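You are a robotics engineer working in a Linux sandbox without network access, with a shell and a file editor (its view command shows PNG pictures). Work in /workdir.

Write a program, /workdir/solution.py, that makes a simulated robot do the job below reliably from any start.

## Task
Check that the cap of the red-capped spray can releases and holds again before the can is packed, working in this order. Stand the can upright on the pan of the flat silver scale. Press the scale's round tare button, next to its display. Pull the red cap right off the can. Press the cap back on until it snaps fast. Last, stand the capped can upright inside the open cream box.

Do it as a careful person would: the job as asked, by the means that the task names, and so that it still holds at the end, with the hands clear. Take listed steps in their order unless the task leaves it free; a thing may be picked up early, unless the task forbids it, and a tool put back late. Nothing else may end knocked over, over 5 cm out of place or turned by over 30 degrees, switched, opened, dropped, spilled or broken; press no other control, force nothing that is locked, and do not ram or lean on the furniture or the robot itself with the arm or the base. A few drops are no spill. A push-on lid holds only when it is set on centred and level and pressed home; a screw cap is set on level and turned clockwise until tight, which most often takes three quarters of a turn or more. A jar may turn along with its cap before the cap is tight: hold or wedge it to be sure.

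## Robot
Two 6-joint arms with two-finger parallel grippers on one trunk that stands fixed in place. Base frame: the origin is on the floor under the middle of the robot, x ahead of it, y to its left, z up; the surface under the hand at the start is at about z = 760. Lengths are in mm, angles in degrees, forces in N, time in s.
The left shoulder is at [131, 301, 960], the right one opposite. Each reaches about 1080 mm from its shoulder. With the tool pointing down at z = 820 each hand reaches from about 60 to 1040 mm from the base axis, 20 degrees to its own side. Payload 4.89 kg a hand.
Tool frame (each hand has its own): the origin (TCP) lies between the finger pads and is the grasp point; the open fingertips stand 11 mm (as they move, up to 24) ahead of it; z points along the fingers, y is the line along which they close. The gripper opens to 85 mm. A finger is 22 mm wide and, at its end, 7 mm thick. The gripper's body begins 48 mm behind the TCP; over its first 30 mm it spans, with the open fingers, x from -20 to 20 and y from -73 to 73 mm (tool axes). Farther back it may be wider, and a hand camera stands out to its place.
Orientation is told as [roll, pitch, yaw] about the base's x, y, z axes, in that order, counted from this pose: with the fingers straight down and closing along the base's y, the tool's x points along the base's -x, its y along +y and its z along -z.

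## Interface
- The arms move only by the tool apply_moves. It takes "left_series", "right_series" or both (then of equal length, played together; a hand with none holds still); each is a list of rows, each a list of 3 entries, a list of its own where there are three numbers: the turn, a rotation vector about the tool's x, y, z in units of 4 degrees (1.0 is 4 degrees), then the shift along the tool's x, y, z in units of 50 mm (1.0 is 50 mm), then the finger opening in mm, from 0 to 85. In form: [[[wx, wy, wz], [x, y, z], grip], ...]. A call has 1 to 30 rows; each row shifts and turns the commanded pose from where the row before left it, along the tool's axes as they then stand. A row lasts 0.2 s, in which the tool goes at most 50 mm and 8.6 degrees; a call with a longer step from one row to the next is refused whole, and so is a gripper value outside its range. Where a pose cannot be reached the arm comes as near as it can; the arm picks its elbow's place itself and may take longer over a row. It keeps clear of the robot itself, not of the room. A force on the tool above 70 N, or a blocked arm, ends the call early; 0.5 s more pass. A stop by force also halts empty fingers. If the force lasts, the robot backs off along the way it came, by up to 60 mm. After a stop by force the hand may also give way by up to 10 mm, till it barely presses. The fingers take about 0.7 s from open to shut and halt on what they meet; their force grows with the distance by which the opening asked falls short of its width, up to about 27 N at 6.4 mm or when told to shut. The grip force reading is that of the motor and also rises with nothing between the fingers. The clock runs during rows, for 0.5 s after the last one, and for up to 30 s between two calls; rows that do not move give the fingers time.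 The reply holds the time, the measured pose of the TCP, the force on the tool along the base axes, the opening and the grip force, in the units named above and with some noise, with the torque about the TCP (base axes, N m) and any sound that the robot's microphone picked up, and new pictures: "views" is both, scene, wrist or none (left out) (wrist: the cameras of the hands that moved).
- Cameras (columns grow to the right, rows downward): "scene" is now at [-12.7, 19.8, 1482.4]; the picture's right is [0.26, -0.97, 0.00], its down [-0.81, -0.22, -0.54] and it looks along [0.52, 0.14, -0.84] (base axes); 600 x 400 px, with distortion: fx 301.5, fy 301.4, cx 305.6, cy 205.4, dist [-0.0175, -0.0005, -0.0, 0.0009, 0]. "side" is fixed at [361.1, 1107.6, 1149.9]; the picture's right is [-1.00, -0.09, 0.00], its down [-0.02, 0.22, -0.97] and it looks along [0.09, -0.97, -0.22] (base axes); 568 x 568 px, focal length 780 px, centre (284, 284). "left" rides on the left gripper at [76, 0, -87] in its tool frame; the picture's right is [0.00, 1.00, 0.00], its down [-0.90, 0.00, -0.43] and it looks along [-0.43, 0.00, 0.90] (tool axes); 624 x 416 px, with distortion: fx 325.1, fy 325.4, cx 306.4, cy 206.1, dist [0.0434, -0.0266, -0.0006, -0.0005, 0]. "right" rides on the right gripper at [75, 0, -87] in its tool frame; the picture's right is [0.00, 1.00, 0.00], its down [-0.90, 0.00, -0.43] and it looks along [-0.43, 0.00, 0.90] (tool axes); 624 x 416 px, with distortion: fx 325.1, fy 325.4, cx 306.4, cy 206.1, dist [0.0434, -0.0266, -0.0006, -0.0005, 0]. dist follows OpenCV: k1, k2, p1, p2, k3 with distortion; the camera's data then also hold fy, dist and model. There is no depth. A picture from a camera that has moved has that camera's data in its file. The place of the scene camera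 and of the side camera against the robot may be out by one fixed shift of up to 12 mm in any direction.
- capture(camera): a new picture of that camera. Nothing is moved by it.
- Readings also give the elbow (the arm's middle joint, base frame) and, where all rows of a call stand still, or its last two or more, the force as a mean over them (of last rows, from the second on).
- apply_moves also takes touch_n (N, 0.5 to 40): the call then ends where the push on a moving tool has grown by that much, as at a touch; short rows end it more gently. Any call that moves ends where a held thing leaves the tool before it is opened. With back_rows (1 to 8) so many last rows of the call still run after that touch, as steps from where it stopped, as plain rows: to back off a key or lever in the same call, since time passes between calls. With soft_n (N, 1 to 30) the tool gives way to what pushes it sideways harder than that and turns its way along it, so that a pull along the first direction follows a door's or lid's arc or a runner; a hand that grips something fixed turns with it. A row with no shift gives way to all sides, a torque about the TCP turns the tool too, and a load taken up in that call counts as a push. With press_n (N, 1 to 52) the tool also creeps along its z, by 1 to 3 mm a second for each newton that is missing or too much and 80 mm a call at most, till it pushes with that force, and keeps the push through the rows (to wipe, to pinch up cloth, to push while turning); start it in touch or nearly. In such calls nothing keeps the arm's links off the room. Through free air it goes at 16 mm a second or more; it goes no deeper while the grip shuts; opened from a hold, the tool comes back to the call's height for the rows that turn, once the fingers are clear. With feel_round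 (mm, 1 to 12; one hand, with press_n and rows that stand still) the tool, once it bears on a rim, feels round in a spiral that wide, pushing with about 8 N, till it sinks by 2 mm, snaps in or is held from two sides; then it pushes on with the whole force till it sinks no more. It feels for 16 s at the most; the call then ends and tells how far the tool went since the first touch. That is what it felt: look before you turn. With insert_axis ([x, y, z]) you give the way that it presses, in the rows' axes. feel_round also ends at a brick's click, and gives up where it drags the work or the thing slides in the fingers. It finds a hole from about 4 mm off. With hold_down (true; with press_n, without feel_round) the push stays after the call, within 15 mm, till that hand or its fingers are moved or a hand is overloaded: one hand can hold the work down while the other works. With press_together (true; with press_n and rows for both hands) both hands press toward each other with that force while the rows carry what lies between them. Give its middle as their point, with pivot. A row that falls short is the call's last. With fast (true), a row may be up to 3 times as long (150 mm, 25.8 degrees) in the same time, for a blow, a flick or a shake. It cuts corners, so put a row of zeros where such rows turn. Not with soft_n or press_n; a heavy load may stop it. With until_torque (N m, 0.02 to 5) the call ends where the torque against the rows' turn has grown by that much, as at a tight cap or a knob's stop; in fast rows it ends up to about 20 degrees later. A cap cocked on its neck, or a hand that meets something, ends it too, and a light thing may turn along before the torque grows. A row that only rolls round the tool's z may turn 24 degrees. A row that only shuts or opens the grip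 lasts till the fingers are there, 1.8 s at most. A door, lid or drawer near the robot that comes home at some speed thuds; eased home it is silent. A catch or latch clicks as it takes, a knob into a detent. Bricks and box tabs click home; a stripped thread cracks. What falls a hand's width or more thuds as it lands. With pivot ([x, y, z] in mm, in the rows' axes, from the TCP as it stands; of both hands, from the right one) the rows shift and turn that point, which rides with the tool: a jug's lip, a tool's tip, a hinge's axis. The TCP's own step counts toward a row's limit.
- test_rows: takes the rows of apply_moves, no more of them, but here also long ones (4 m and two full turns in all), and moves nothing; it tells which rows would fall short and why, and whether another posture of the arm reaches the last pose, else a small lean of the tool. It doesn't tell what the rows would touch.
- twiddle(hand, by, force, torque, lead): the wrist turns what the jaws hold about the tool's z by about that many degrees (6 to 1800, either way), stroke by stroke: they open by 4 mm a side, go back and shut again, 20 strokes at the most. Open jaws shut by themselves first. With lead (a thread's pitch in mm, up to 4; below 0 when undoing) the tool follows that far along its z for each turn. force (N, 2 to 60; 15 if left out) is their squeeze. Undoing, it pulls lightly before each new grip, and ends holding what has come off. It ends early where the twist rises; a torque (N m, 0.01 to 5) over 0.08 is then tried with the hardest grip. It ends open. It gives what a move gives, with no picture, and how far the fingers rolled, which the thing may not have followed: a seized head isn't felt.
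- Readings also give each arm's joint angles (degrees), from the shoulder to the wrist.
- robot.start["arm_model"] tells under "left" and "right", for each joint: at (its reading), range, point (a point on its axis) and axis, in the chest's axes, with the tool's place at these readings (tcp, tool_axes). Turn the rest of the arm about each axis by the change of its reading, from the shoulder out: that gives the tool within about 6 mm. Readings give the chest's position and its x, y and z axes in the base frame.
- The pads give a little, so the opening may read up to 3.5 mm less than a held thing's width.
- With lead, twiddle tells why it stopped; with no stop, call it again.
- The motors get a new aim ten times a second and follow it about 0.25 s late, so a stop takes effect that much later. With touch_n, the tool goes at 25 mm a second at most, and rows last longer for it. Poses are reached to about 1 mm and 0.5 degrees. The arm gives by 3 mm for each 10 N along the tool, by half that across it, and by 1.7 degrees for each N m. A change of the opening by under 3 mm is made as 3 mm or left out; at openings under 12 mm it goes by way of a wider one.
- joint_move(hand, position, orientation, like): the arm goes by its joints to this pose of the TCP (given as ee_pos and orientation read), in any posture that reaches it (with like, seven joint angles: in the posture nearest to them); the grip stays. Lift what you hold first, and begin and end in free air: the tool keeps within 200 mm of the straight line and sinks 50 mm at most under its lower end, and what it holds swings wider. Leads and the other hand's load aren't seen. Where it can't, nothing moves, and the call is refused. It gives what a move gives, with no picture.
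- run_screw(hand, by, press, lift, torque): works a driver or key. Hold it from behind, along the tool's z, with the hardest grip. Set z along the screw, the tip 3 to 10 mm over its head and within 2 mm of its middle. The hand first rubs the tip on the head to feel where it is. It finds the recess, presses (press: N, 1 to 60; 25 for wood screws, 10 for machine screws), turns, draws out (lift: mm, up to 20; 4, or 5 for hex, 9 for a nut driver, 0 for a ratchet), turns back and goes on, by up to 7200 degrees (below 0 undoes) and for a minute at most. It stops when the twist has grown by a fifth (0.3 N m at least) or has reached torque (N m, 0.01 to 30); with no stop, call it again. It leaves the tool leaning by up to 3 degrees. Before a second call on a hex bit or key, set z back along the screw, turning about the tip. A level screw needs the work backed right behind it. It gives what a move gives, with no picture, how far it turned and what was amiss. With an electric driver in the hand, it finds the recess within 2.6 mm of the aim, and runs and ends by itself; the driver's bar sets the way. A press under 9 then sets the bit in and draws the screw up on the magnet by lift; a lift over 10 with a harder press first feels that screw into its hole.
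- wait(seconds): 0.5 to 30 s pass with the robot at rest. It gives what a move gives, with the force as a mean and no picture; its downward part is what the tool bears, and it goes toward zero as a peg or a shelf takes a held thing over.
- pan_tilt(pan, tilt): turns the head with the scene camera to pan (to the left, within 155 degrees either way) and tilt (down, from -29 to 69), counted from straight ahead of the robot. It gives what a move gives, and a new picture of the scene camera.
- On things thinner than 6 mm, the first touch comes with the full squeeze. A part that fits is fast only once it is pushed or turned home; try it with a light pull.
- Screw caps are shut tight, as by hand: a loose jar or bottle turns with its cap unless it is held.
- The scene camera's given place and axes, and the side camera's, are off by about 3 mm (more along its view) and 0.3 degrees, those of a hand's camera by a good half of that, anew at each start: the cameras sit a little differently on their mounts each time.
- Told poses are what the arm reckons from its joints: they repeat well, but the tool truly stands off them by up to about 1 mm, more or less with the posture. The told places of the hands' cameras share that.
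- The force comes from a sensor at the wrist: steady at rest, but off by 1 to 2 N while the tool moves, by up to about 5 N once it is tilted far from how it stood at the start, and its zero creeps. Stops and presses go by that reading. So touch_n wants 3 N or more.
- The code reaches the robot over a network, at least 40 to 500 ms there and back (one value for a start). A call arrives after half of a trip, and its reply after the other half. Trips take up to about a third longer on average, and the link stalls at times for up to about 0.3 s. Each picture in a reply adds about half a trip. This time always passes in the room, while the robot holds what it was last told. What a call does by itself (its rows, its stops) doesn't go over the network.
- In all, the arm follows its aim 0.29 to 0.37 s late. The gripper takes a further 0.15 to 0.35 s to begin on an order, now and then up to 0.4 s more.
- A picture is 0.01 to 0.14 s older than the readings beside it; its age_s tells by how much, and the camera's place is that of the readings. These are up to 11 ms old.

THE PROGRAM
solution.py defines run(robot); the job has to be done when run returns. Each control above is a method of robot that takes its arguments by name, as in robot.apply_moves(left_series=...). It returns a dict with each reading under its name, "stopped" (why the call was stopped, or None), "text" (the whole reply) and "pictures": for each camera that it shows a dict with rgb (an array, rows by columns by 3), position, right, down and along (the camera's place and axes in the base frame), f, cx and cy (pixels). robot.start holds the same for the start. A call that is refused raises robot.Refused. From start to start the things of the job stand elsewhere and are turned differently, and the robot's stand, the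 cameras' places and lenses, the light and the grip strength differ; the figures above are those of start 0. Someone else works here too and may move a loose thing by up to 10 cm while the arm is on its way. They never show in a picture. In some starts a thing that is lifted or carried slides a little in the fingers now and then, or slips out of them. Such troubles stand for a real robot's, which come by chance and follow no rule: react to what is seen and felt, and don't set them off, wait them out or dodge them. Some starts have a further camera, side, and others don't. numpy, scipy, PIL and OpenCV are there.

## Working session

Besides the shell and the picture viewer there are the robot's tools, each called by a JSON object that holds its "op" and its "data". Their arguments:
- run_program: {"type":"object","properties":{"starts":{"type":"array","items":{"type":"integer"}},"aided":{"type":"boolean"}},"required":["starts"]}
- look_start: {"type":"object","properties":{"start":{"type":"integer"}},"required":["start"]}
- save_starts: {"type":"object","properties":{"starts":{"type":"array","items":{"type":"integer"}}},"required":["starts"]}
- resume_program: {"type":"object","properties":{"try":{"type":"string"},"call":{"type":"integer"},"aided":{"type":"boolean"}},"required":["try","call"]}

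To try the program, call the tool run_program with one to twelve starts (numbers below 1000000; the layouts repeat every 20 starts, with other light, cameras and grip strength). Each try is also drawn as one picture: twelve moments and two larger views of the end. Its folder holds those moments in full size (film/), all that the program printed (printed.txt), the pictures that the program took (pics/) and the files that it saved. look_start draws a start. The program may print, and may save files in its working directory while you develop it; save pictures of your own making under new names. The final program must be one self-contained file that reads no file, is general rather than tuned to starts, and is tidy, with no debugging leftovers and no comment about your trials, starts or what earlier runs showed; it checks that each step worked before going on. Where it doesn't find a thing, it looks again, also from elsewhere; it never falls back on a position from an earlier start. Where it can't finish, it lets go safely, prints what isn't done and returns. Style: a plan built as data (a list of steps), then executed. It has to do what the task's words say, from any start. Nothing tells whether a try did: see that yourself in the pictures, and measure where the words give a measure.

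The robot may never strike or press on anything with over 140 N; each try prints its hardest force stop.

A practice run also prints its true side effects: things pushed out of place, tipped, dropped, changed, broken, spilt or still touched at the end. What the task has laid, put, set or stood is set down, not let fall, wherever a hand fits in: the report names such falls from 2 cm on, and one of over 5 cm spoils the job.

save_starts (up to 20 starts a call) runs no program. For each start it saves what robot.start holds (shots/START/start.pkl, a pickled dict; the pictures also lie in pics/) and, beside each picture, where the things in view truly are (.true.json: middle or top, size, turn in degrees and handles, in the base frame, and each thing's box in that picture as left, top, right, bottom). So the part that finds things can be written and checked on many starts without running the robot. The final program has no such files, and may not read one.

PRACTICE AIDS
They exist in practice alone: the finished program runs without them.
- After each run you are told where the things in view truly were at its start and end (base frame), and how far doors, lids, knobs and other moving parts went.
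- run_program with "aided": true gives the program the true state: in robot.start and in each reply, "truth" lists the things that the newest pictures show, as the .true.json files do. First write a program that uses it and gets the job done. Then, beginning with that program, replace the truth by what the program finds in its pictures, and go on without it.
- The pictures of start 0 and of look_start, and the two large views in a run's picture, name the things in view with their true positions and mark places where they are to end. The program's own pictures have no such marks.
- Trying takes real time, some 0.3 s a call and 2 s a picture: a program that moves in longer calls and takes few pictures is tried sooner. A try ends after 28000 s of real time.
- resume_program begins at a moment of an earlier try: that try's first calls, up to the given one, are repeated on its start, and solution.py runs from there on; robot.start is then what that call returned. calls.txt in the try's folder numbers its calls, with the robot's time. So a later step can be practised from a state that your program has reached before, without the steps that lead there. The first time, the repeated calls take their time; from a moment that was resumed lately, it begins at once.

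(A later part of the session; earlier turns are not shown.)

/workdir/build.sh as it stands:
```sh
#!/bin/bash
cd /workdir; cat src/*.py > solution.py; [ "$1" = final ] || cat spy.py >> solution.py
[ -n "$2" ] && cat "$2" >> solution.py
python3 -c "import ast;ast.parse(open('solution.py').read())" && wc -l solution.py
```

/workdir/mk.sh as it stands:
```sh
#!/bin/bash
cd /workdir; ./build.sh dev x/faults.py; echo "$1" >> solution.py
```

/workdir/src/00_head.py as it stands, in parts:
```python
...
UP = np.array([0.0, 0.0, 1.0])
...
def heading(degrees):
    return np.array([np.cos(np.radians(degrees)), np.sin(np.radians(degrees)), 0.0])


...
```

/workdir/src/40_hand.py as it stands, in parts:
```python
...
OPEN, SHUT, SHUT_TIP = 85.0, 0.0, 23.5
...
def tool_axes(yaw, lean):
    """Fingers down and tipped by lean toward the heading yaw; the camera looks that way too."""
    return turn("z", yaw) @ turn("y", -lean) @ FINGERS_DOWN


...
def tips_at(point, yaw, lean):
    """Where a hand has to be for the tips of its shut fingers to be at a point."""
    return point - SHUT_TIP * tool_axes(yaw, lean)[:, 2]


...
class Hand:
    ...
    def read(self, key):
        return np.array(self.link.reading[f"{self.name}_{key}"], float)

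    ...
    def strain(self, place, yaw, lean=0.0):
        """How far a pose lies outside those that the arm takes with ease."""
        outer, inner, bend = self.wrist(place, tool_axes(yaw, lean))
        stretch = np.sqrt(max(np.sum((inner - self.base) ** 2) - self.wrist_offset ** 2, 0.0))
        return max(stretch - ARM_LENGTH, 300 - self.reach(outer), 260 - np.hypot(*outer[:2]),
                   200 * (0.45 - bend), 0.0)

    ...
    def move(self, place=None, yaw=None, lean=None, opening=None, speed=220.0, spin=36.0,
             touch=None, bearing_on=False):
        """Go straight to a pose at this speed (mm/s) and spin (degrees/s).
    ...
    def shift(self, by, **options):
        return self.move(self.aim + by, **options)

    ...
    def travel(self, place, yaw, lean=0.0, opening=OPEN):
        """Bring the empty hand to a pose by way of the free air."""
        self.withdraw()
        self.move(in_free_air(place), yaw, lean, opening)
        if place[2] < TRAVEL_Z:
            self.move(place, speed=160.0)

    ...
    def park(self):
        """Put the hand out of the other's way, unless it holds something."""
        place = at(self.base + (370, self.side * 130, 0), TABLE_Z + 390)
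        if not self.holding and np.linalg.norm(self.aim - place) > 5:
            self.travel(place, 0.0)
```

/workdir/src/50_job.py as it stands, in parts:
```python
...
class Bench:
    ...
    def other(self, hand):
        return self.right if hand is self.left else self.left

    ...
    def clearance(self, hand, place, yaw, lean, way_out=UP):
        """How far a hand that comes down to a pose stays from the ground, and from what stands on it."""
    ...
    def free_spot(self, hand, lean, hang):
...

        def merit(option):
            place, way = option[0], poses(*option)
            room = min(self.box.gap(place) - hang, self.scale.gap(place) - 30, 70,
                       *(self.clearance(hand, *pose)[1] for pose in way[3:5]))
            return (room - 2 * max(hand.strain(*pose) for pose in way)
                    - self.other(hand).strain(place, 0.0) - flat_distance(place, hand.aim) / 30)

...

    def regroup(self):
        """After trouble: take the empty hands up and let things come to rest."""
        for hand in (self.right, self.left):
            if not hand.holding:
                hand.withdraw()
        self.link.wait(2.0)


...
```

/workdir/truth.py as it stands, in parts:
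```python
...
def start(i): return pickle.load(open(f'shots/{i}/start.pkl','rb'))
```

```bash
cd /workdir && cat src/10_view.py src/20_flat.py src/25_panel.py src/30_can.py
```

```text
class View:
    """A picture together with the geometry of the camera that took it."""

    def __init__(self, picture):
        self.rgb = np.ascontiguousarray(picture["rgb"], dtype=np.uint8)
        self.origin = np.array(picture["position"], float)
        self.axes = np.array([picture[k] for k in ("right", "down", "along")], float)
        self.focal = np.array([picture["f"], picture.get("fy", picture["f"])], float)
        self.centre = np.array([picture["cx"], picture["cy"]], float)
        self.dist = np.array(picture.get("dist", np.zeros(5)), float)
        self.size = np.array(self.rgb.shape[1::-1])

    def project(self, points):
        """Pixels of base-frame points; what lies behind the camera lands far outside."""
        local = (np.asarray(points, float) - self.origin) @ self.axes.T
        depth = np.maximum(local[..., 2], 1.0)
        x, y = local[..., 0] / depth, local[..., 1] / depth
        k1, k2, p1, p2, k3 = self.dist
        r2 = np.minimum(x * x + y * y, 2.5)
        gain = 1 + r2 * (k1 + r2 * (k2 + r2 * k3))
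        x, y = np.clip(x, -8, 8), np.clip(y, -8, 8)
        u = x * gain + 2 * p1 * x * y + p2 * (r2 + 2 * x * x)
        v = y * gain + 2 * p2 * x * y + p1 * (r2 + 2 * y * y)
        return np.stack([u, v], -1) * self.focal + self.centre - 0.5

    def at_height(self, pixel, z):
        """The point at height z that is seen at this pixel."""
        plain = (np.asarray(pixel, float) + 0.5 - self.centre) / self.focal
        x, y = cv2.undistortPoints(plain.reshape(1, 1, 2), np.eye(3), self.dist).ravel()
        ray = np.array([x, y, 1.0]) @ self.axes
        return self.origin + ray * (z - self.origin[2]) / min(ray[2], -1e-3)

    def sees(self, points, margin=2):
        pixels = self.project(points)
        return np.all((pixels >= margin) & (pixels <= self.size - 1 - margin), axis=-1)

    def sample(self, image, points):
        """Values of an image of this view at a two-dimensional array of points."""
        pixels = self.project(points).astype(np.float32)
        return cv2.remap(image, pixels[..., 0], pixels[..., 1], cv2.INTER_LINEAR,
                         borderMode=cv2.BORDER_REPLICATE)


def outline_points(shape, spacing=9.0):
    """Points round a rounded rectangle, in its own frame, and their inward normals."""
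    half = np.array(shape[:2]) / 2 - shape.corner
    points, normals = [], []
    for side in range(4):
        out, along = heading(90 * side)[:2], heading(90 * side + 90)[:2]
        depth, reach = half[side % 2], half[1 - side % 2]
        for s in np.linspace(-reach, reach, int(2 * reach / spacing) + 1):
            points.append(out * (depth + shape.corner) + along * s)
            normals.append(-out)
        for angle in (22.5, 45.0, 67.5):
            radial = heading(90 * side + angle)[:2]
            points.append(out * depth + along * reach + radial * shape.corner)
            normals.append(-radial)
    return np.array(points), np.array(normals)


def brightness(view):
    """Logarithmic brightness with the worktop's specks taken out."""
    grey = cv2.GaussianBlur(view.rgb[..., :2].mean(axis=2).astype(np.float32), (0, 0), 0.6)
    grey = cv2.morphologyEx(grey, cv2.MORPH_OPEN, np.ones((3, 3), np.uint8))
    return np.log(grey + 25)


def outline_candidates(view, bright, shape, near, reach, count, cell=3.0):
    """The best places and turns of a light outline on a darker ground, seen from straight above."""
    pad = int(np.hypot(shape.length, shape.width) / 2 / cell) + 2
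    span = np.arange(-int(reach / cell) - pad, int(reach / cell) + pad + 1) * cell
    grid = np.stack(np.broadcast_arrays(near[0] + span[None], near[1] + span[:, None], shape.z), -1)
    plan = cv2.GaussianBlur(view.sample(bright, grid), (0, 0), 1.3)
    slope = np.stack(np.gradient(plan)[::-1])
    size = np.hypot(*slope) + 1e-6
    slope *= np.tanh(size / 0.08) / size * view.sees(grid, 4)
    points, normals = outline_points(shape)
    inner = len(span) - 2 * pad
    best, best_yaw = np.full((inner, inner), -1.0), np.zeros((inner, inner))
    for yaw in range(0, 180, 3):
        spin = turn("z", yaw)[:2, :2].T
        total = np.zeros((inner, inner), np.float32)
        for (i, j), normal in zip(np.rint(points @ spin / cell).astype(int) + pad,
                                  (normals @ spin).astype(np.float32)):
            window = slope[:, j:j + inner, i:i + inner]
            total += normal[0] * window[0] + normal[1] * window[1]
        best_yaw[total > best] = yaw
        best = np.maximum(best, total)
    found = []
    for _ in range(count):
        j, i = np.unravel_index(best.argmax(), best.shape)
        found.append(Flat(*grid[j + pad, i + pad, :2], best_yaw[j, i], shape, 0.0))
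        best[max(j - 6, 0):j + 7, max(i - 6, 0):i + 7] = -2
    return found


def fit_outline(view, bright, flat):
    """Settle an outline on the picture's edges; its score is the share of it that lies on one."""
    points, normals = outline_points(flat.shape, 5.0)
    pixel = np.linalg.norm(flat.middle - view.origin) / view.focal[0]
    for reach in (10.0, 5.0, 3.0):
        steps = np.arange(-reach - pixel, reach + pixel + 0.01, 0.25)
        across = points[:, None] + steps[:, None] * normals[:, None]
        rise = (view.sample(bright, flat.point(across + 1.2 * pixel * normals[:, None]))
                - view.sample(bright, flat.point(across - 1.2 * pixel * normals[:, None])))
        peak = rise.argmax(axis=1)
        edge = ((rise.max(axis=1) > 0.1) & (peak > 0) & (peak < len(steps) - 1)
                & view.sees(flat.point(points), 5))
        if edge.sum() < 20:
            return flat._replace(score=0.0)
        seen = flat.point(across[np.arange(len(points)), peak])[edge]
        fit = least_squares(lambda p: Flat(*p, flat.shape, 0).gap(seen), flat[:3],
                            loss="cauchy", f_scale=pixel)
        flat = Flat(*fit.x, flat.shape, np.sum(np.abs(fit.fun) < 1.5 + pixel) / len(points))
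    return flat


def patch(view, image, flat, centre, half, cell=0.5):
    """An upright cut-out of the scale's plate; rows run along its x, columns along its y."""
    x, y = (np.arange(-h, h + 0.01, cell) + c for h, c in zip(half, centre))
    return view.sample(image, flat.point(np.stack(np.meshgrid(x, y, indexing="ij"), -1)))


def panel_contrast(view, scale):
    """How much the places of the display and the button stand out from the plain plate."""
    colour = np.log(view.rgb.astype(np.float32) + 25)

    def mean(x, y, half):
        return patch(view, colour, scale, (x, y), half, 1.0).reshape(-1, 3).mean(axis=0)

    if not view.sees(scale.point([DISPLAY_AT, BUTTON_AT])).all():
        return 0.0
    green = (mean(*DISPLAY_AT, (9, 27)) - mean(DISPLAY_AT[0] + 21, 0, (4, 27))) @ (-0.5, 1, -0.5)
    dark = (mean(BUTTON_AT[0] + 19, BUTTON_AT[1], (4, 6)) - mean(*BUTTON_AT, (6, 6))).mean()
    return float(np.clip(green / 0.08, 0, 1) + np.clip(dark / 0.5, 0, 1))


def find_scale(view, near, reach, least=0.55):
    """The scale, with its x pointing away from the display, or None."""
    bright = brightness(view)
    found = []
    for guess in outline_candidates(view, bright, SCALE, near, reach, 4):
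        flat = fit_outline(view, bright, guess)
        for scale in (flat, flat._replace(yaw=flat.yaw - 180)):
            panel = panel_contrast(view, scale)
            if scale.score >= least and panel > 0.5:
                found.append((scale.score + 0.3 * panel, scale))
    return max(found, key=lambda f: f[0])[1] if found else None


def find_box(view, near, reach, least=0.5):
    """The box's rim, or None."""
    bright = brightness(view)
    found = []
    for guess in outline_candidates(view, bright, BOX, near, reach, 4):
        box = fit_outline(view, bright, guess)
        points, normals = outline_points(BOX)
        rim = box.point(points + 5 * normals)
        rim = rim[view.sees(rim)]
        if box.score >= least and len(rim):
            red, green, blue = np.median(view.sample(view.rgb, rim[None])[0], axis=0)
            if green > 70 and blue < 1.25 * red:
                found.append(box)
    return max(found, key=lambda b: b.score) if found else None


def find_button(view, scale):
    """The middle of the tare button: a dark disc on the plate near where it is due. Or None."""
    cell, half = 0.5, 26.0
    grey = np.log(view.rgb.mean(axis=2).astype(np.float32) + 25)
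    top = scale._replace(shape=SCALE._replace(z=BUTTON_Z - 1))
    cut = cv2.GaussianBlur(patch(view, grey, top, BUTTON_AT, (half, half), cell), (0, 0), 1.0)
    pad = int((BUTTON_RADIUS + 3) / cell)
    inner = len(cut) - 2 * pad

    def ring(radius):
        shifts = np.rint([heading(a)[:2] * radius / cell for a in range(0, 360, 15)]).astype(int) + pad
        return np.array([cut[i:i + inner, j:j + inner] for i, j in shifts])

    step = ring(BUTTON_RADIUS + 1.5) - ring(BUTTON_RADIUS - 1.5)
    score = np.tanh(step / 0.3).mean(axis=0) + 0.1 * step.mean(axis=0)
    index = np.unravel_index(score.argmax(), score.shape)
    if np.mean(step[:, index[0], index[1]] > 0.05) < 0.6:
        return None
    return at(top.point(BUTTON_AT + (np.array(index) + pad) * cell - half), BUTTON_Z)


def shows_zero(view, scale, button):
    """Whether the display holds the short '0 g' rather than a weight; None if it can't be read."""
    middle = scale.local(button) - BUTTON_AT + DISPLAY_AT
    if not view.sees(scale.point(middle + np.array([(0, -28), (0, 28)]))).all():
        return None
    cut = patch(view, view.rgb[..., 1].astype(np.float32), scale, middle, (8, 27))
    cut = cv2.GaussianBlur(cut, (0, 0), 0.8)
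    ink = np.percentile(cv2.morphologyEx(cut, cv2.MORPH_BLACKHAT, np.ones((11, 11))), 90, axis=0)
    offset = np.abs(np.linspace(-27, 27, len(ink)))
    centre = np.percentile(ink[offset < 15], 70)
    if centre < 10:
        return None
    ends = ink[(offset > 19) & (offset < 25)].reshape(2, -1).mean(axis=1)
    return bool(ends.max() < 0.3 * centre)


class Can(namedtuple("Can", "cap axis")):
    """A pose of the can or of its cap alone: the cap's middle and the way from foot to top."""

    def along(self, height):
        """The point on the axis at this height over the can's foot."""
        return self.cap + (height - CAP_MIDDLE) * self.axis

    @property
    def foot(self):
        return self.along(0.0)

    @property
    def tilt(self):
        return float(np.degrees(np.arccos(np.clip(self.axis[2], -1, 1))))

    def gap(self, points, whole=True):
        """How far points lie outside the can, or outside its cap alone."""
        height = (points - self.foot) @ self.axis
        radius = np.linalg.norm(points - self.foot - height[:, None] * self.axis, axis=1)
        return np.max([radius - CAN_RADIUS, height - CAN_HEIGHT,
                       (0.0 if whole else CAP_RIM) - height], axis=0)


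CAP_RIM, CAP_MIDDLE, CAP_TOP = CAN_HEIGHT - CAP_HEIGHT, CAN_HEIGHT - CAP_HEIGHT / 2, CAN_HEIGHT - 2.5
CAP_RADII = (32.2, 31.5)
# Bands round the can's body: heights over the foot, what is seen there, and its weight.
BODY_BANDS = ((3.0, 12.0, "red", 0.3), (12.0, 54.0, "painted", 0.1), (54.0, 126.0, "white", 0.2))


class Colours:
    """What a picture tells about where the can's red and white bands are."""

    def __init__(self, view, last_row=np.inf):
        self.view, self.last_row = view, last_row
        rgb = cv2.GaussianBlur(view.rgb.astype(np.float32), (0, 0), 0.7)
        r, g, b = np.moveaxis(rgb, 2, 0)
        excess = r - np.maximum(g, b) - np.maximum(g - b, 0)
        block = np.ones((5, 5), np.uint8)
        sure = (excess > 18) & (excess > 0.14 * (r + 30))
        share = excess / np.maximum(cv2.dilate(excess, block), 18)
        self.red = np.clip(2.5 * share - 0.7, 0, 1) * cv2.dilate(sure.astype(np.uint8), block)
        strong = ((excess > 25) & (excess > 0.3 * (r + 30))).astype(np.uint8)
        strong = cv2.morphologyEx(strong, cv2.MORPH_OPEN, np.ones((3, 3)))
        self.hulls = [cv2.convexHull(outline) for outline in
                      cv2.findContours(strong, cv2.RETR_EXTERNAL, cv2.CHAIN_APPROX_SIMPLE)[0]]
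        # Glare and fingers hide parts of the cap: what a red patch encloses counts as undecided.
        doubt = np.zeros_like(self.red)
        for hull in self.hulls:
            cv2.fillConvexPoly(doubt, hull, 0.55)
        self.red = np.maximum(self.red, cv2.erode(doubt, block))
        grey = cv2.medianBlur(view.rgb[..., 1].copy(), 5).astype(np.float32)
        ground = np.percentile(grey, 35)
        light = np.clip((grey - 1.15 * ground) / (0.6 * ground + 10), 0, 1)
        weights = {"red": self.red, "painted": np.maximum(light, self.red), "white": light - self.red}
        self.sums = {name: np.cumsum(np.pad(w, 1), axis=1, dtype=np.float32)
                     for name, w in weights.items()}

    def blobs(self, least=25):
        """The middles of the red patches, the largest first."""
        moments = sorted(map(cv2.moments, self.hulls), key=lambda m: -m["m00"])
        return [np.array([m["m10"], m["m01"]]) / m["m00"] for m in moments if m["m00"] >= least]

    def enclosed(self, name, loops):
        """The summed weight and the area in the picture inside each closed loop of points."""
        pixels = np.minimum(self.view.project(loops), (np.inf, self.last_row))
        after = np.roll(pixels, -1, axis=1)
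        middle, rise = (pixels + after) / 2, (after - pixels)[..., 1]
        sums = cv2.remap(self.sums[name], (middle[..., 0] + 0.5).astype(np.float32),
                         (middle[..., 1] + 1).astype(np.float32), cv2.INTER_LINEAR,
                         borderMode=cv2.BORDER_REPLICATE)
        area = (middle[..., 0] * rise).sum(axis=1)
        return (sums * rise).sum(axis=1) * np.sign(area), np.abs(area)

    def agreement(self, caps, axes, whole, fine=32):
        """For each pose: the red pixels and all pixels within the cap, and the body's match (0 to 1)."""
        sight = self.view.origin - caps
        height = (sight * axes).sum(axis=1)
        side = sight - height[:, None] * axes + 1e-6
        distance = np.linalg.norm(side, axis=1)
        front = side / distance[:, None]
        beside = np.cross(axes, front)

        def surface(angles, heights, radii):
            ring = (np.cos(angles)[..., None] * front[:, None]
                    + np.sin(angles)[..., None] * beside[:, None])
            return (caps[:, None] + radii[:, None] * ring
                    + (heights - CAP_MIDDLE)[:, None] * axes[:, None])

        rim = np.linspace(-1, 1, fine, endpoint=False)
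        edge = np.linspace(0, 1, fine // 2, endpoint=False)
        sweep = np.r_[rim, np.ones_like(edge), -rim, -np.ones_like(edge)]
        rise = np.r_[np.zeros_like(rim), edge, np.ones_like(rim), 1 - edge]

        def band(name, heights, radii):
            level = np.polyval(np.polyfit(heights, radii, 1), height + CAP_MIDDLE)
            limit = np.arccos(np.clip(level / distance, -1, 1))[:, None]
            return self.enclosed(name, surface(limit * sweep, np.interp(rise, (0, 1), heights),
                                               np.interp(rise, (0, 1), radii)))

        def end(level, radius):
            ones = np.ones(2 * fine)
            circle = np.linspace(0, 2 * np.pi, 2 * fine, endpoint=False) + np.zeros((len(caps), 1))
            return np.array(self.enclosed("red", surface(circle, level * ones, radius * ones)))

        cap = np.array(band("red", (CAP_RIM, CAP_TOP), CAP_RADII))
        cap += (height + CAP_MIDDLE > CAP_TOP) * end(CAP_TOP, CAP_RADII[1])
        body = np.zeros(len(caps))
        if whole:
            for low, high, name, weight in BODY_BANDS:
                total, area = band(name, (low, high), (CAN_RADIUS, CAN_RADIUS))
                body += weight / 0.6 * total / (area + cap[1] * (high - low) / 2500 + 1e-6)
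        else:
            cap += (height + CAP_MIDDLE < CAP_RIM) * end(CAP_RIM, CAP_RADII[0])
        return cap[0], cap[1], body

    def cap_area(self, point):
        """About how many pixels the cap covers at this place."""
        offset = point - self.view.origin
        distance = np.linalg.norm(offset)
        slant = max(offset @ self.view.axes[2] / distance, 0.4)
        return 4200.0 * (self.view.focal[0] / distance) ** 2 / slant ** 3

    def quality(self, can, whole=True):
        """How fully and exactly the cap's outline holds a red patch, and the body's match."""
        caps = np.array([can.cap, can.cap + 0.15 * (self.view.origin - can.cap)])
        red, area, body = self.agreement(caps, np.array([can.axis, can.axis]), whole)
        spill = (red[1] - red[0]) / max(area[1] - area[0], 1.0)
        return float(red[0] / max(area[0], 1.0) - spill), float(body[0])


def sphere(count):
    k = np.arange(count) + 0.5
    z = 1 - 2 * k / count
    angle = k * np.pi * (3 - np.sqrt(5))
    return np.stack([np.sqrt(1 - z * z) * np.cos(angle), np.sqrt(1 - z * z) * np.sin(angle), z], 1)


def match(looks, caps, axes, whole, anchor, fine=32):
    """The mean agreement of poses with several pictures; the anchor sets the cap's size in each."""
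    total = 0.0
    for look in looks:
        red, area, body = look.agreement(caps, axes, whole, fine)
        total += (2 * red - area) / look.cap_area(anchor) + 0.5 * body
    return total / len(looks)


def refine_can(looks, can, whole=True, shifts=np.eye(3), tilts=None, spread=8.0):
    """Improve a pose by a shrinking random search over the given ways to shift and to tilt."""
    rng = np.random.default_rng(0)
    tilts = np.linalg.svd(can.axis[None])[2][1:] if tilts is None else np.reshape(tilts, (-1, 3))
    count = len(shifts) + len(tilts)
    mean, root = np.zeros(count), np.eye(count) * spread

    def poses(p):
        axes = can.axis + 0.012 * p[:, len(shifts):] @ tilts
        return can.cap + p[:, :len(shifts)] @ shifts, axes / np.linalg.norm(axes, axis=1, keepdims=True)

    for _ in range(6 + 2 * count):
        tries = mean + rng.standard_normal((30 * count, count)) @ root
        best = tries[np.argsort(-match(looks, *poses(tries), whole, can.cap))[:5 * count]]
        root = np.linalg.qr(np.r_[(best - mean) / np.sqrt(len(best)) * 0.9, root * 0.35], mode="r")
        mean = best.mean(axis=0)
    caps, axes = poses(mean[None])
    return Can(caps[0], axes[0])


def shift_can(looks, can, whole=True):
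    """Improve the place of a resting can without lifting or tilting it."""
    return refine_can(looks, can, whole, shifts=np.eye(3)[:2], tilts=(), spread=4.0)


def depth_below_cap(axes, whole=True):
    """How far the lowest point of the can, or of its cap alone, lies under the cap's middle."""
    ends = np.array([0.0 if whole else CAP_RIM, CAN_HEIGHT]) - CAP_MIDDLE
    return (CAN_RADIUS * np.sqrt(np.maximum(1 - axes[..., 2] ** 2, 0))
            - (axes[..., 2:] * ends).min(axis=-1))


def work_area_margin(points):
    """How far points lie inside the free part of the worktop."""
    x, y = points[..., 0], points[..., 1]
    return np.minimum(np.minimum(x - 100, 800 - x), 680 - np.abs(y))


def find_can(looks, whole=True, near=None, reach=np.inf):
    """The best pose of a resting can or lone cap, from the first picture's red patches."""
    view = looks[0].view
    axes = np.r_[[UP], [heading(a) for a in range(0, 360, 8)], sphere(400)]
    axes = axes[axes[:, 2] > (-0.3 if whole else -0.01)]
    heights = depth_below_cap(axes, whole)
    usual = 0.05 * ((axes[:, 2] == 1) | (axes[:, 2] == 0))
    guesses = []
    for pixel in looks[0].blobs()[:4]:
        low = view.at_height(pixel, TABLE_Z)
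        rising = view.at_height(pixel, TABLE_Z + 1) - low
        middle = low + 90 * rising
        if work_area_margin(middle) < -120 or (near is not None and flat_distance(middle, near) > reach):
            continue
        for support in (TABLE_Z, PAN_Z) if whole else (TABLE_Z, PAN_Z, PAN_Z + CAP_RIM - 8):
            caps = low + (support - TABLE_Z + heights)[:, None] * rising
            scores = match(looks, caps, axes, whole, middle, 12) + usual
            for group in (axes[:, 2] == 1, axes[:, 2] == 0, usual == 0):
                k = np.where(group, scores, -np.inf).argmax()
                guesses.append((scores[k], Can(caps[k], axes[k])))
    if not guesses:
        return None
    guesses.sort(key=lambda guess: -guess[0])
    fits = [refine_can(looks, guess, whole) for _, guess in guesses[:5]]
    scores = match(looks, np.array([f.cap for f in fits]), np.array([f.axis for f in fits]),
                   whole, fits[0].cap)
    scores += [0.03 * (f.tilt < 6 or abs(f.tilt - 90) < 8) for f in fits]
    return fits[scores.argmax()]
```

```bash
cd /workdir && cp -r src src_v3 && python3 - <<'EOF'
p='src/50_job.py'
s=open(p).read()
old=s[s.index("        def merit(option):\n            hand, top, lean = option"):s.index("    def regroup(self):")]
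new='''        def start(top, lean):
            return tips_at(top + (15 + lean / 5) * heading(yaw), yaw, lean), -tool_axes(yaw, lean)[:, 2]

        def merit(option):
            hand, top, lean = option
            place, way_out = start(top, lean)
            return min(min(self.clearance(hand, point, yaw, lean, way_out)[1], 15)
                       - hand.strain(point, yaw, lean) for point in (place, place + stroke)) - lean / 20

        hand, top, lean = max(product((self.left, self.right), tops, range(0, 41, 10)), key=merit)
        place, way_out = start(top, lean)
        self.other(hand).park()
        hand.travel(place + 170 * way_out, yaw, lean, SHUT)
        if (not hand.move(place + 14 * way_out, touch=4)
                and hand.move(place + 14 * (way_out - 2 * UP), touch=4, speed=8.0)):
            hand.shift(stroke / 4 - 3 * UP, speed=15.0, touch=25) or hand.shift(stroke * 3 / 4, touch=25)
        hand.move(hand.aim + 30 * UP, touch=6)
        hand.move(hand.aim + 140 * way_out, speed=80.0)

'''
s=s.replace(old,new)
open(p,'w').write(s)
EOF
./mk.sh 'FAULTS=(); PLAN=PACK_ONLY'; cat spy.py; cat lg.py ev.py
```

```text
1611 solution.py


# ================================================================ development logging
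import json, sys, traceback
_F = None
def _log(*a):
    _F.write(" ".join(str(x) for x in a) + "\n"); _F.flush()
def _r(x, n=1):
    if x is None or isinstance(x, (bool, str)): return x
    if isinstance(x, Can): return f"Can{np.round(x.cap,1).tolist()} ax{np.round(x.axis,2).tolist()}"
    if isinstance(x, Flat): return f"Flat({x.x:.1f},{x.y:.1f},{x.yaw:.1f} s{x.score:.2f})"
    return np.round(np.array(x, float), n).tolist()
def _where():
    names = [f.name for f in traceback.extract_stack() if f.name in Job.__dict__ or f.name in Bench.__dict__ or f.name in Hand.__dict__]
    return ">".join(n for n in names if n not in ("move", "shift", "carry", "rest"))
class Spy:
    def __init__(self, robot):
        self._r = robot; self.start = dict(robot.start); self.start.setdefault("arm_model", {h: {"point": [[60, 420 * k, 0], [60, 282 * k, 0]]} for h, k in (("left", 1), ("right", -1))}); self.start.setdefault("chest position", [0, 0, 960]); self.Refused = robot.Refused; self.n = 0; self.T = {}; self.h = "left"
    def __getattr__(self, name):
        def call(**kw):
            self.n += 1
            try: r = getattr(self._r, name)(**kw)
            except Exception as e:
                _log(self.n, name, "REFUSED", e); raise
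            h = "left" if "left_series" in kw or kw.get("camera") == "left" else "right" if "right_series" in kw or kw.get("camera") == "right" else getattr(self, "h", "left")
            self.h = h
            t = r.get("truth") or []
            if isinstance(t, dict): t = t["things"]
            for x in t: self.T[x["name"] + ("/top" if "top" in x else "")] = x
            c, l, b = (self.T.get(k, {}) for k in ("penetrating oil can", "lid", "A-marked box"))
            tr = f"|| can {c.get('centre')} {c.get('tilt')} lid {l.get('centre')} {l.get('tilt')} box {b.get('centre',[0])[:2]} {b.get('yaw')}" if self.T else ""
            heard = [x for x in r["text"].split("\n") if x.startswith("heard")]
            _log(self.n, name[:4], kw.get("camera", h)[0], _where(), "t%.0f" % r.get("clock", -1), r.get(h + "_ee_pos"), r.get(h + "_orientation"), "F", r.get(h + "_ft_force"), "g", r.get(h + "_finger_gap"), r.get(h + "_grasp_force"), (r["stopped"] or "")[:260], *heard, tr)
            return r
        return call
def _wrap(name):
    f = globals()[name]
    def g(*a, **k):
        out = f(*a, **k)
        if name == "refine_can" and any(x.name == "find_can" for x in traceback.extract_stack()): return out
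        q = ""
        if isinstance(out, Can):
            whole = k.get("whole", a[2] if name == "refine_can" and len(a) > 2 else a[1] if name == "find_can" and len(a) > 1 else True)
            q = [_r(l.quality(out, whole), 2) for l in a[0]]
        _log("     =", name, "xy" if "shifts" in k else "", _r(out), q)
        return out
    globals()[name] = g
for _n in ("find_can", "refine_can", "find_scale", "find_box", "find_button", "shows_zero"): _wrap(_n)
_run = run
_print = print
def print(*a):
    _log("!!", *a); _print(*a)
def run(robot):
    global _F
    _F = open("log.txt", "w")
    try: _run(Spy(robot))
    except Exception:
        _log(traceback.format_exc()); raise
import sys,re
# usage: lg.py run from to [width]
run=sys.argv[1]; a=int(sys.argv[2]); b=int(sys.argv[3]); w=int(sys.argv[4]) if len(sys.argv)>4 else 230
n=0; last=None
for l in open(f'runs/{run}/log.txt'):
    m=re.match(r'(\d+) ',l)
    if m: n=int(m.group(1))
    if a<=n<=b:
        l=l.rstrip()
        l=re.sub(r'stopped in row \d+ \(\w+ hand\): the force on the tool changed by as much as was asked[^|]*?(?=heard|\|\||$)','TOUCH ',l)
        l=re.sub(r'stopped in row \d+ \(\w+ hand\): ','STOP ',l)
        l=l.replace(', ',',').replace('.0,',',').replace('.0]',']').replace('  ',' ')
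        l=re.sub(r'^(\d+ \w+ \w) (?:\w+>)*(\w+>\w+) ',r'\1 \2 ',l)
        if '||' in l:
            h,t=l.split('||')
            if t==last: l=h
            last=t
        print(l[:w])
import sys,re,glob,numpy as np
# summary of runs: troubles, can/box moved while no hand held it, slides in the fingers
for d in sorted(sum([glob.glob(f'runs/{a}*') for a in sys.argv[1:]],[])):
    try: L=open(d+'/log.txt').read().splitlines()
    except FileNotFoundError: continue
    out=[]; last=None; rel={}; first=None; boxes=set(); picked=False
    for l in L:
        if l.startswith('!!') and 'Done' not in l: out.append(f'[{n}] '+l[3:])
        m=re.match(r'(\d+) \w+ (\w) (\S+) t\S+ (\[.*?\]) (\[.*?\]) F (\[.*?\]) g (\S+) (\S+)',l)
        if not m: continue
        n=int(m.group(1)); h=m.group(2); g=float(m.group(7)); p=np.array(eval(m.group(4)))
        t=re.search(r'\|\| can (\[.*?\]) (\S+) lid (\[.*?\]) (\S+) box (\[.*?\]) (\S+)',l)
        if not t: continue
        can,lid=np.array(eval(t.group(1))),np.array(eval(t.group(3))); boxes.add(t.group(5))
        if first is None: first=can
        if not picked and np.linalg.norm(can-first)>6: out.append(f'[{n}] can moved {first}->{can}'); first=can
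        if 45<g<70:
            picked=True
            r=np.linalg.norm(lid-p)
            if h in rel and abs(r-rel[h][0])>3 and not (h=='l' and 'pull' in m.group(3)) and 'press_cap' not in m.group(3): out.append(f'[{n}] {h} slid {r-rel[h][0]:.0f} in {m.group(3)}')
            if h in rel and abs(g-rel[h][1])>1.5: out.append(f'[{n}] {h} gap {rel[h][1]}->{g}')
            rel[h]=(r,g)
        else: rel.pop(h,None)
    print(d[5:], 'calls',n, 'OK' if any('Done' in l for l in L if l.startswith('!!')) else 'FAIL', 'boxes',boxes-{'[0]'} if len(boxes-{'[0]'})>1 else '', '; '.join(out)[:600])
```

{"op": "resume_program", "data": {"try": "runs/021_start13", "call": 40, "aided": true}}

```text
start 13: the program ran to its end; ended at 353 s after 132 calls; force stops 0; side effects: none; picture: runs/023_start13/film.png
truly, at the start (base frame, mm): penetrating oil can middle [379.0, -183.0, 841.0], turned 157.0 degrees; kitchen scale pan top [518.0, 220.0, 778.0], turned -90.0 degrees; kitchen scale tare button middle [414.0, 165.0, 779.0], slid to -0.0 (shut 0.0, open 2.0); A-marked box top [512.0, -411.0, 763.0], turned -49.0 degrees; A-marked box rear latch middle [605.0, -516.0, 911.0], turned to 165.0 degrees (shut 0.0, open 165.0); grey latch tongue middle [612.0, -524.0, 904.0], turned to 0.0 degrees (shut 0.0, open 20.0); A-marked box front latch middle [419.0, -306.0, 911.0], turned to 165.0 degrees (shut 0.0, open 165.0); grey latch tongue middle [412.0, -298.0, 904.0], turned to 0.0 degrees (shut 0.0, open 20.0); A-marked box middle [512.0, -411.0, 848.0], turned -49.0 degrees; lid middle [379.0, -183.0, 913.0], turned 157.0 degrees; kitchen scale middle [500.0, 220.0, 769.0], turned -90.0 degrees; collar grip middle [846.0, -512.0, 802.0], turned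 to -0.0 degrees (shut 0.0, open 40.0); collar grip middle [831.0, -483.0, 775.0], turned to -0.0 degrees (shut 0.0, open 40.0); spring collar middle [826.0, -520.0, 791.0], turned 163.0 degrees; spring collar middle [827.0, -507.0, 771.0], turned -134.0 degrees
truly, at the end (base frame, mm): penetrating oil can middle [513.0, -417.0, 844.0], turned 62.0 degrees; kitchen scale pan top [518.0, 220.0, 778.0], turned -90.0 degrees; kitchen scale tare button middle [414.0, 165.0, 779.0], slid to -0.0 (shut 0.0, open 2.0); lid middle [513.0, -417.0, 916.0], turned 62.0 degrees; A-marked box rear latch middle [610.0, -519.0, 911.0], turned to 165.0 degrees (shut 0.0, open 165.0); grey latch tongue middle [616.0, -527.0, 904.0], turned to 0.0 degrees (shut 0.0, open 20.0); A-marked box front latch middle [417.0, -314.0, 911.0], turned to 165.0 degrees (shut 0.0, open 165.0); grey latch tongue middle [411.0, -307.0, 904.0], turned to 0.0 degrees (shut 0.0, open 20.0); A-marked box middle [513.0, -417.0, 848.0], turned -47.0 degrees
truly, parts that move: kitchen scale tare button slides from 0 (shut) to 2 (open) mm: -0 at the start, -0 to -0 on the way, -0 at the end; A-marked box rear latch turns from 0 (shut) to 165 (open) degrees: 165 at the start, 165 to 165 on the way, 165 at the end; grey latch tongue turns from 0 (shut) to 20 (open) degrees: 0 at the start, 0 to 0 on the way, 0 at the end; A-marked box front latch turns from 0 (shut) to 165 (open) degrees: 165 at the start, 165 to 165 on the way, 165 at the end; grey latch tongue turns from 0 (shut) to 20 (open) degrees: 0 at the start, 0 to 0 on the way, 0 at the end; collar grip turns from 0 (shut) to 40 (open) degrees: -0 at the start, -0 to -0 on the way, -0 at the end; collar grip turns from 0 (shut) to 40 (open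) degrees: -0 at the start, -0 to -0 on the way, -0 at the end; grey latch tongue turns from 0 (shut) to 20 (open) degrees: 0 at the start, 0 to 0 on the way, 0 at the end
stand the can in the box: the right hand lost what it held
Done: the capped can stands in the box.
```

```bash
cd /workdir && python3 lg.py 023_start13 0 100 200 | grep -v "=" | grep -E "nudge|!!" | head -40
```

```text
23 appl l nudge>travel t121 [433.6,-177.4,1029.2] [0.4,-30,-47.6] F [-0.7,-0.2,0] g 0.0 25.9 
24 appl l nudge>travel t123 [432.9,-178.1,993.4] [-0.2,-29.9,-47.3] F [0.2,-0.2,-0.2] g 0.0 25.8 
25 appl l make_ready>nudge t130 [487.7,-235.2,859.3] [-0.2,-29.9,-46.8] F [-0.4,-0.2,-0.2] g 0.0 25.8 
26 appl l make_ready>nudge t132 [487.8,-235.4,850.9] [-0.2,-29.9,-46.8] F [-0.2,-0.1,0.6] g 0.0 26.0 TOUCH 
27 appl l make_ready>nudge t134 [477.9,-224.1,850.8] [0.4,-30.2,-47.1] F [-0.5,-0.5,6.3] g 0.0 22.2 || can [428,-276,793] 90 lid [481,-228,793] 90 box [513,-413] -48.0
28 appl l make_ready>nudge t136 [446.7,-191,844.5] [-0.1,-30.1,-47.3] F [-0.2,-0.8,0.2] g 0.0 26.1 || can [417,-265,793] 90 lid [471,-217,793] 90 box [513,-413] -48.0
29 appl l make_ready>nudge t138 [446.9,-191.4,877.9] [0.1,-29.6,-46.9] F [0,-0.2,-0.1] g 0.0 25.8 
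30 appl l make_ready>nudge t141 [399.8,-139.5,999.3] [-0.1,-30.1,-46.8] F [-0.5,-0.5,-0.5] g 0.0 25.9 
39 appl l nudge>travel t162 [374.1,-167.8,1031.3] [0.1,-40.2,-47.5] F [-0.1,0.1,-0.3] g 0.0 26.0 
40 appl l nudge>travel t163 [375.2,-167.5,974.4] [-0.4,-39.7,-47.2] F [-0.7,-0.1,0] g 0.0 25.5 
41 appl l make_ready>nudge t170 [442.4,-241.4,855.1] [0.1,-40.1,-47.5] F [-0.9,0,0.3] g 0.0 25.4 
42 appl l make_ready>nudge t172 [442.3,-241.5,850.2] [0.1,-40.1,-47.5] F [-0.1,-0.4,1] g 0.0 22.4 TOUCH || can [418,-266,793] 90 lid [472,-218,793] 90 box [513,-413] -48.0
43 appl l make_ready>nudge t174 [432.4,-230.8,850.3] [0.1,-40.4,-47.5] F [-0.1,0.4,6.5] g 0.0 22.5 || can [413,-261,793] 90 lid [467,-213,793] 90 box [513,-413] -48.0
44 appl l make_ready>nudge t176 [401.4,-196.8,843.9] [0.1,-40.2,-47.5] F [-0.4,-0.4,0] g 0.0 26.0 || can [409,-256,793] 90 lid [463,-208,793] 90 box [513,-413] -48.0
45 appl l make_ready>nudge t178 [402.1,-197.3,877.6] [-0.2,-39.7,-47.7] F [-0.8,-0.1,0.2] g 0.0 25.4 
46 appl l make_ready>nudge t181 [342,-131.1,984.4] [-0.3,-39.9,-47.2] F [0,-0.3,-0.1] g 0.0 25.7 
!! stand the can in the box: the right hand lost what it held
```

```bash
cd /workdir && python3 - <<'EOF'
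p='src/50_job.py'
s=open(p).read()
old='''            hand.shift(stroke / 4 - 3 * UP, speed=15.0, touch=25) or hand.shift(stroke * 3 / 4, touch=25)
'''
new='''            if not hand.shift(stroke / 4 - 3 * UP, speed=15.0, touch=25):
                hand.shift(stroke * 3 / 4, touch=25)
'''
assert old in s
s=s.replace(old,new)
open(p,'w').write(s)
EOF
./build.sh dev; grep -n "truth" src/*.py
```

```text
1552 solution.py
```

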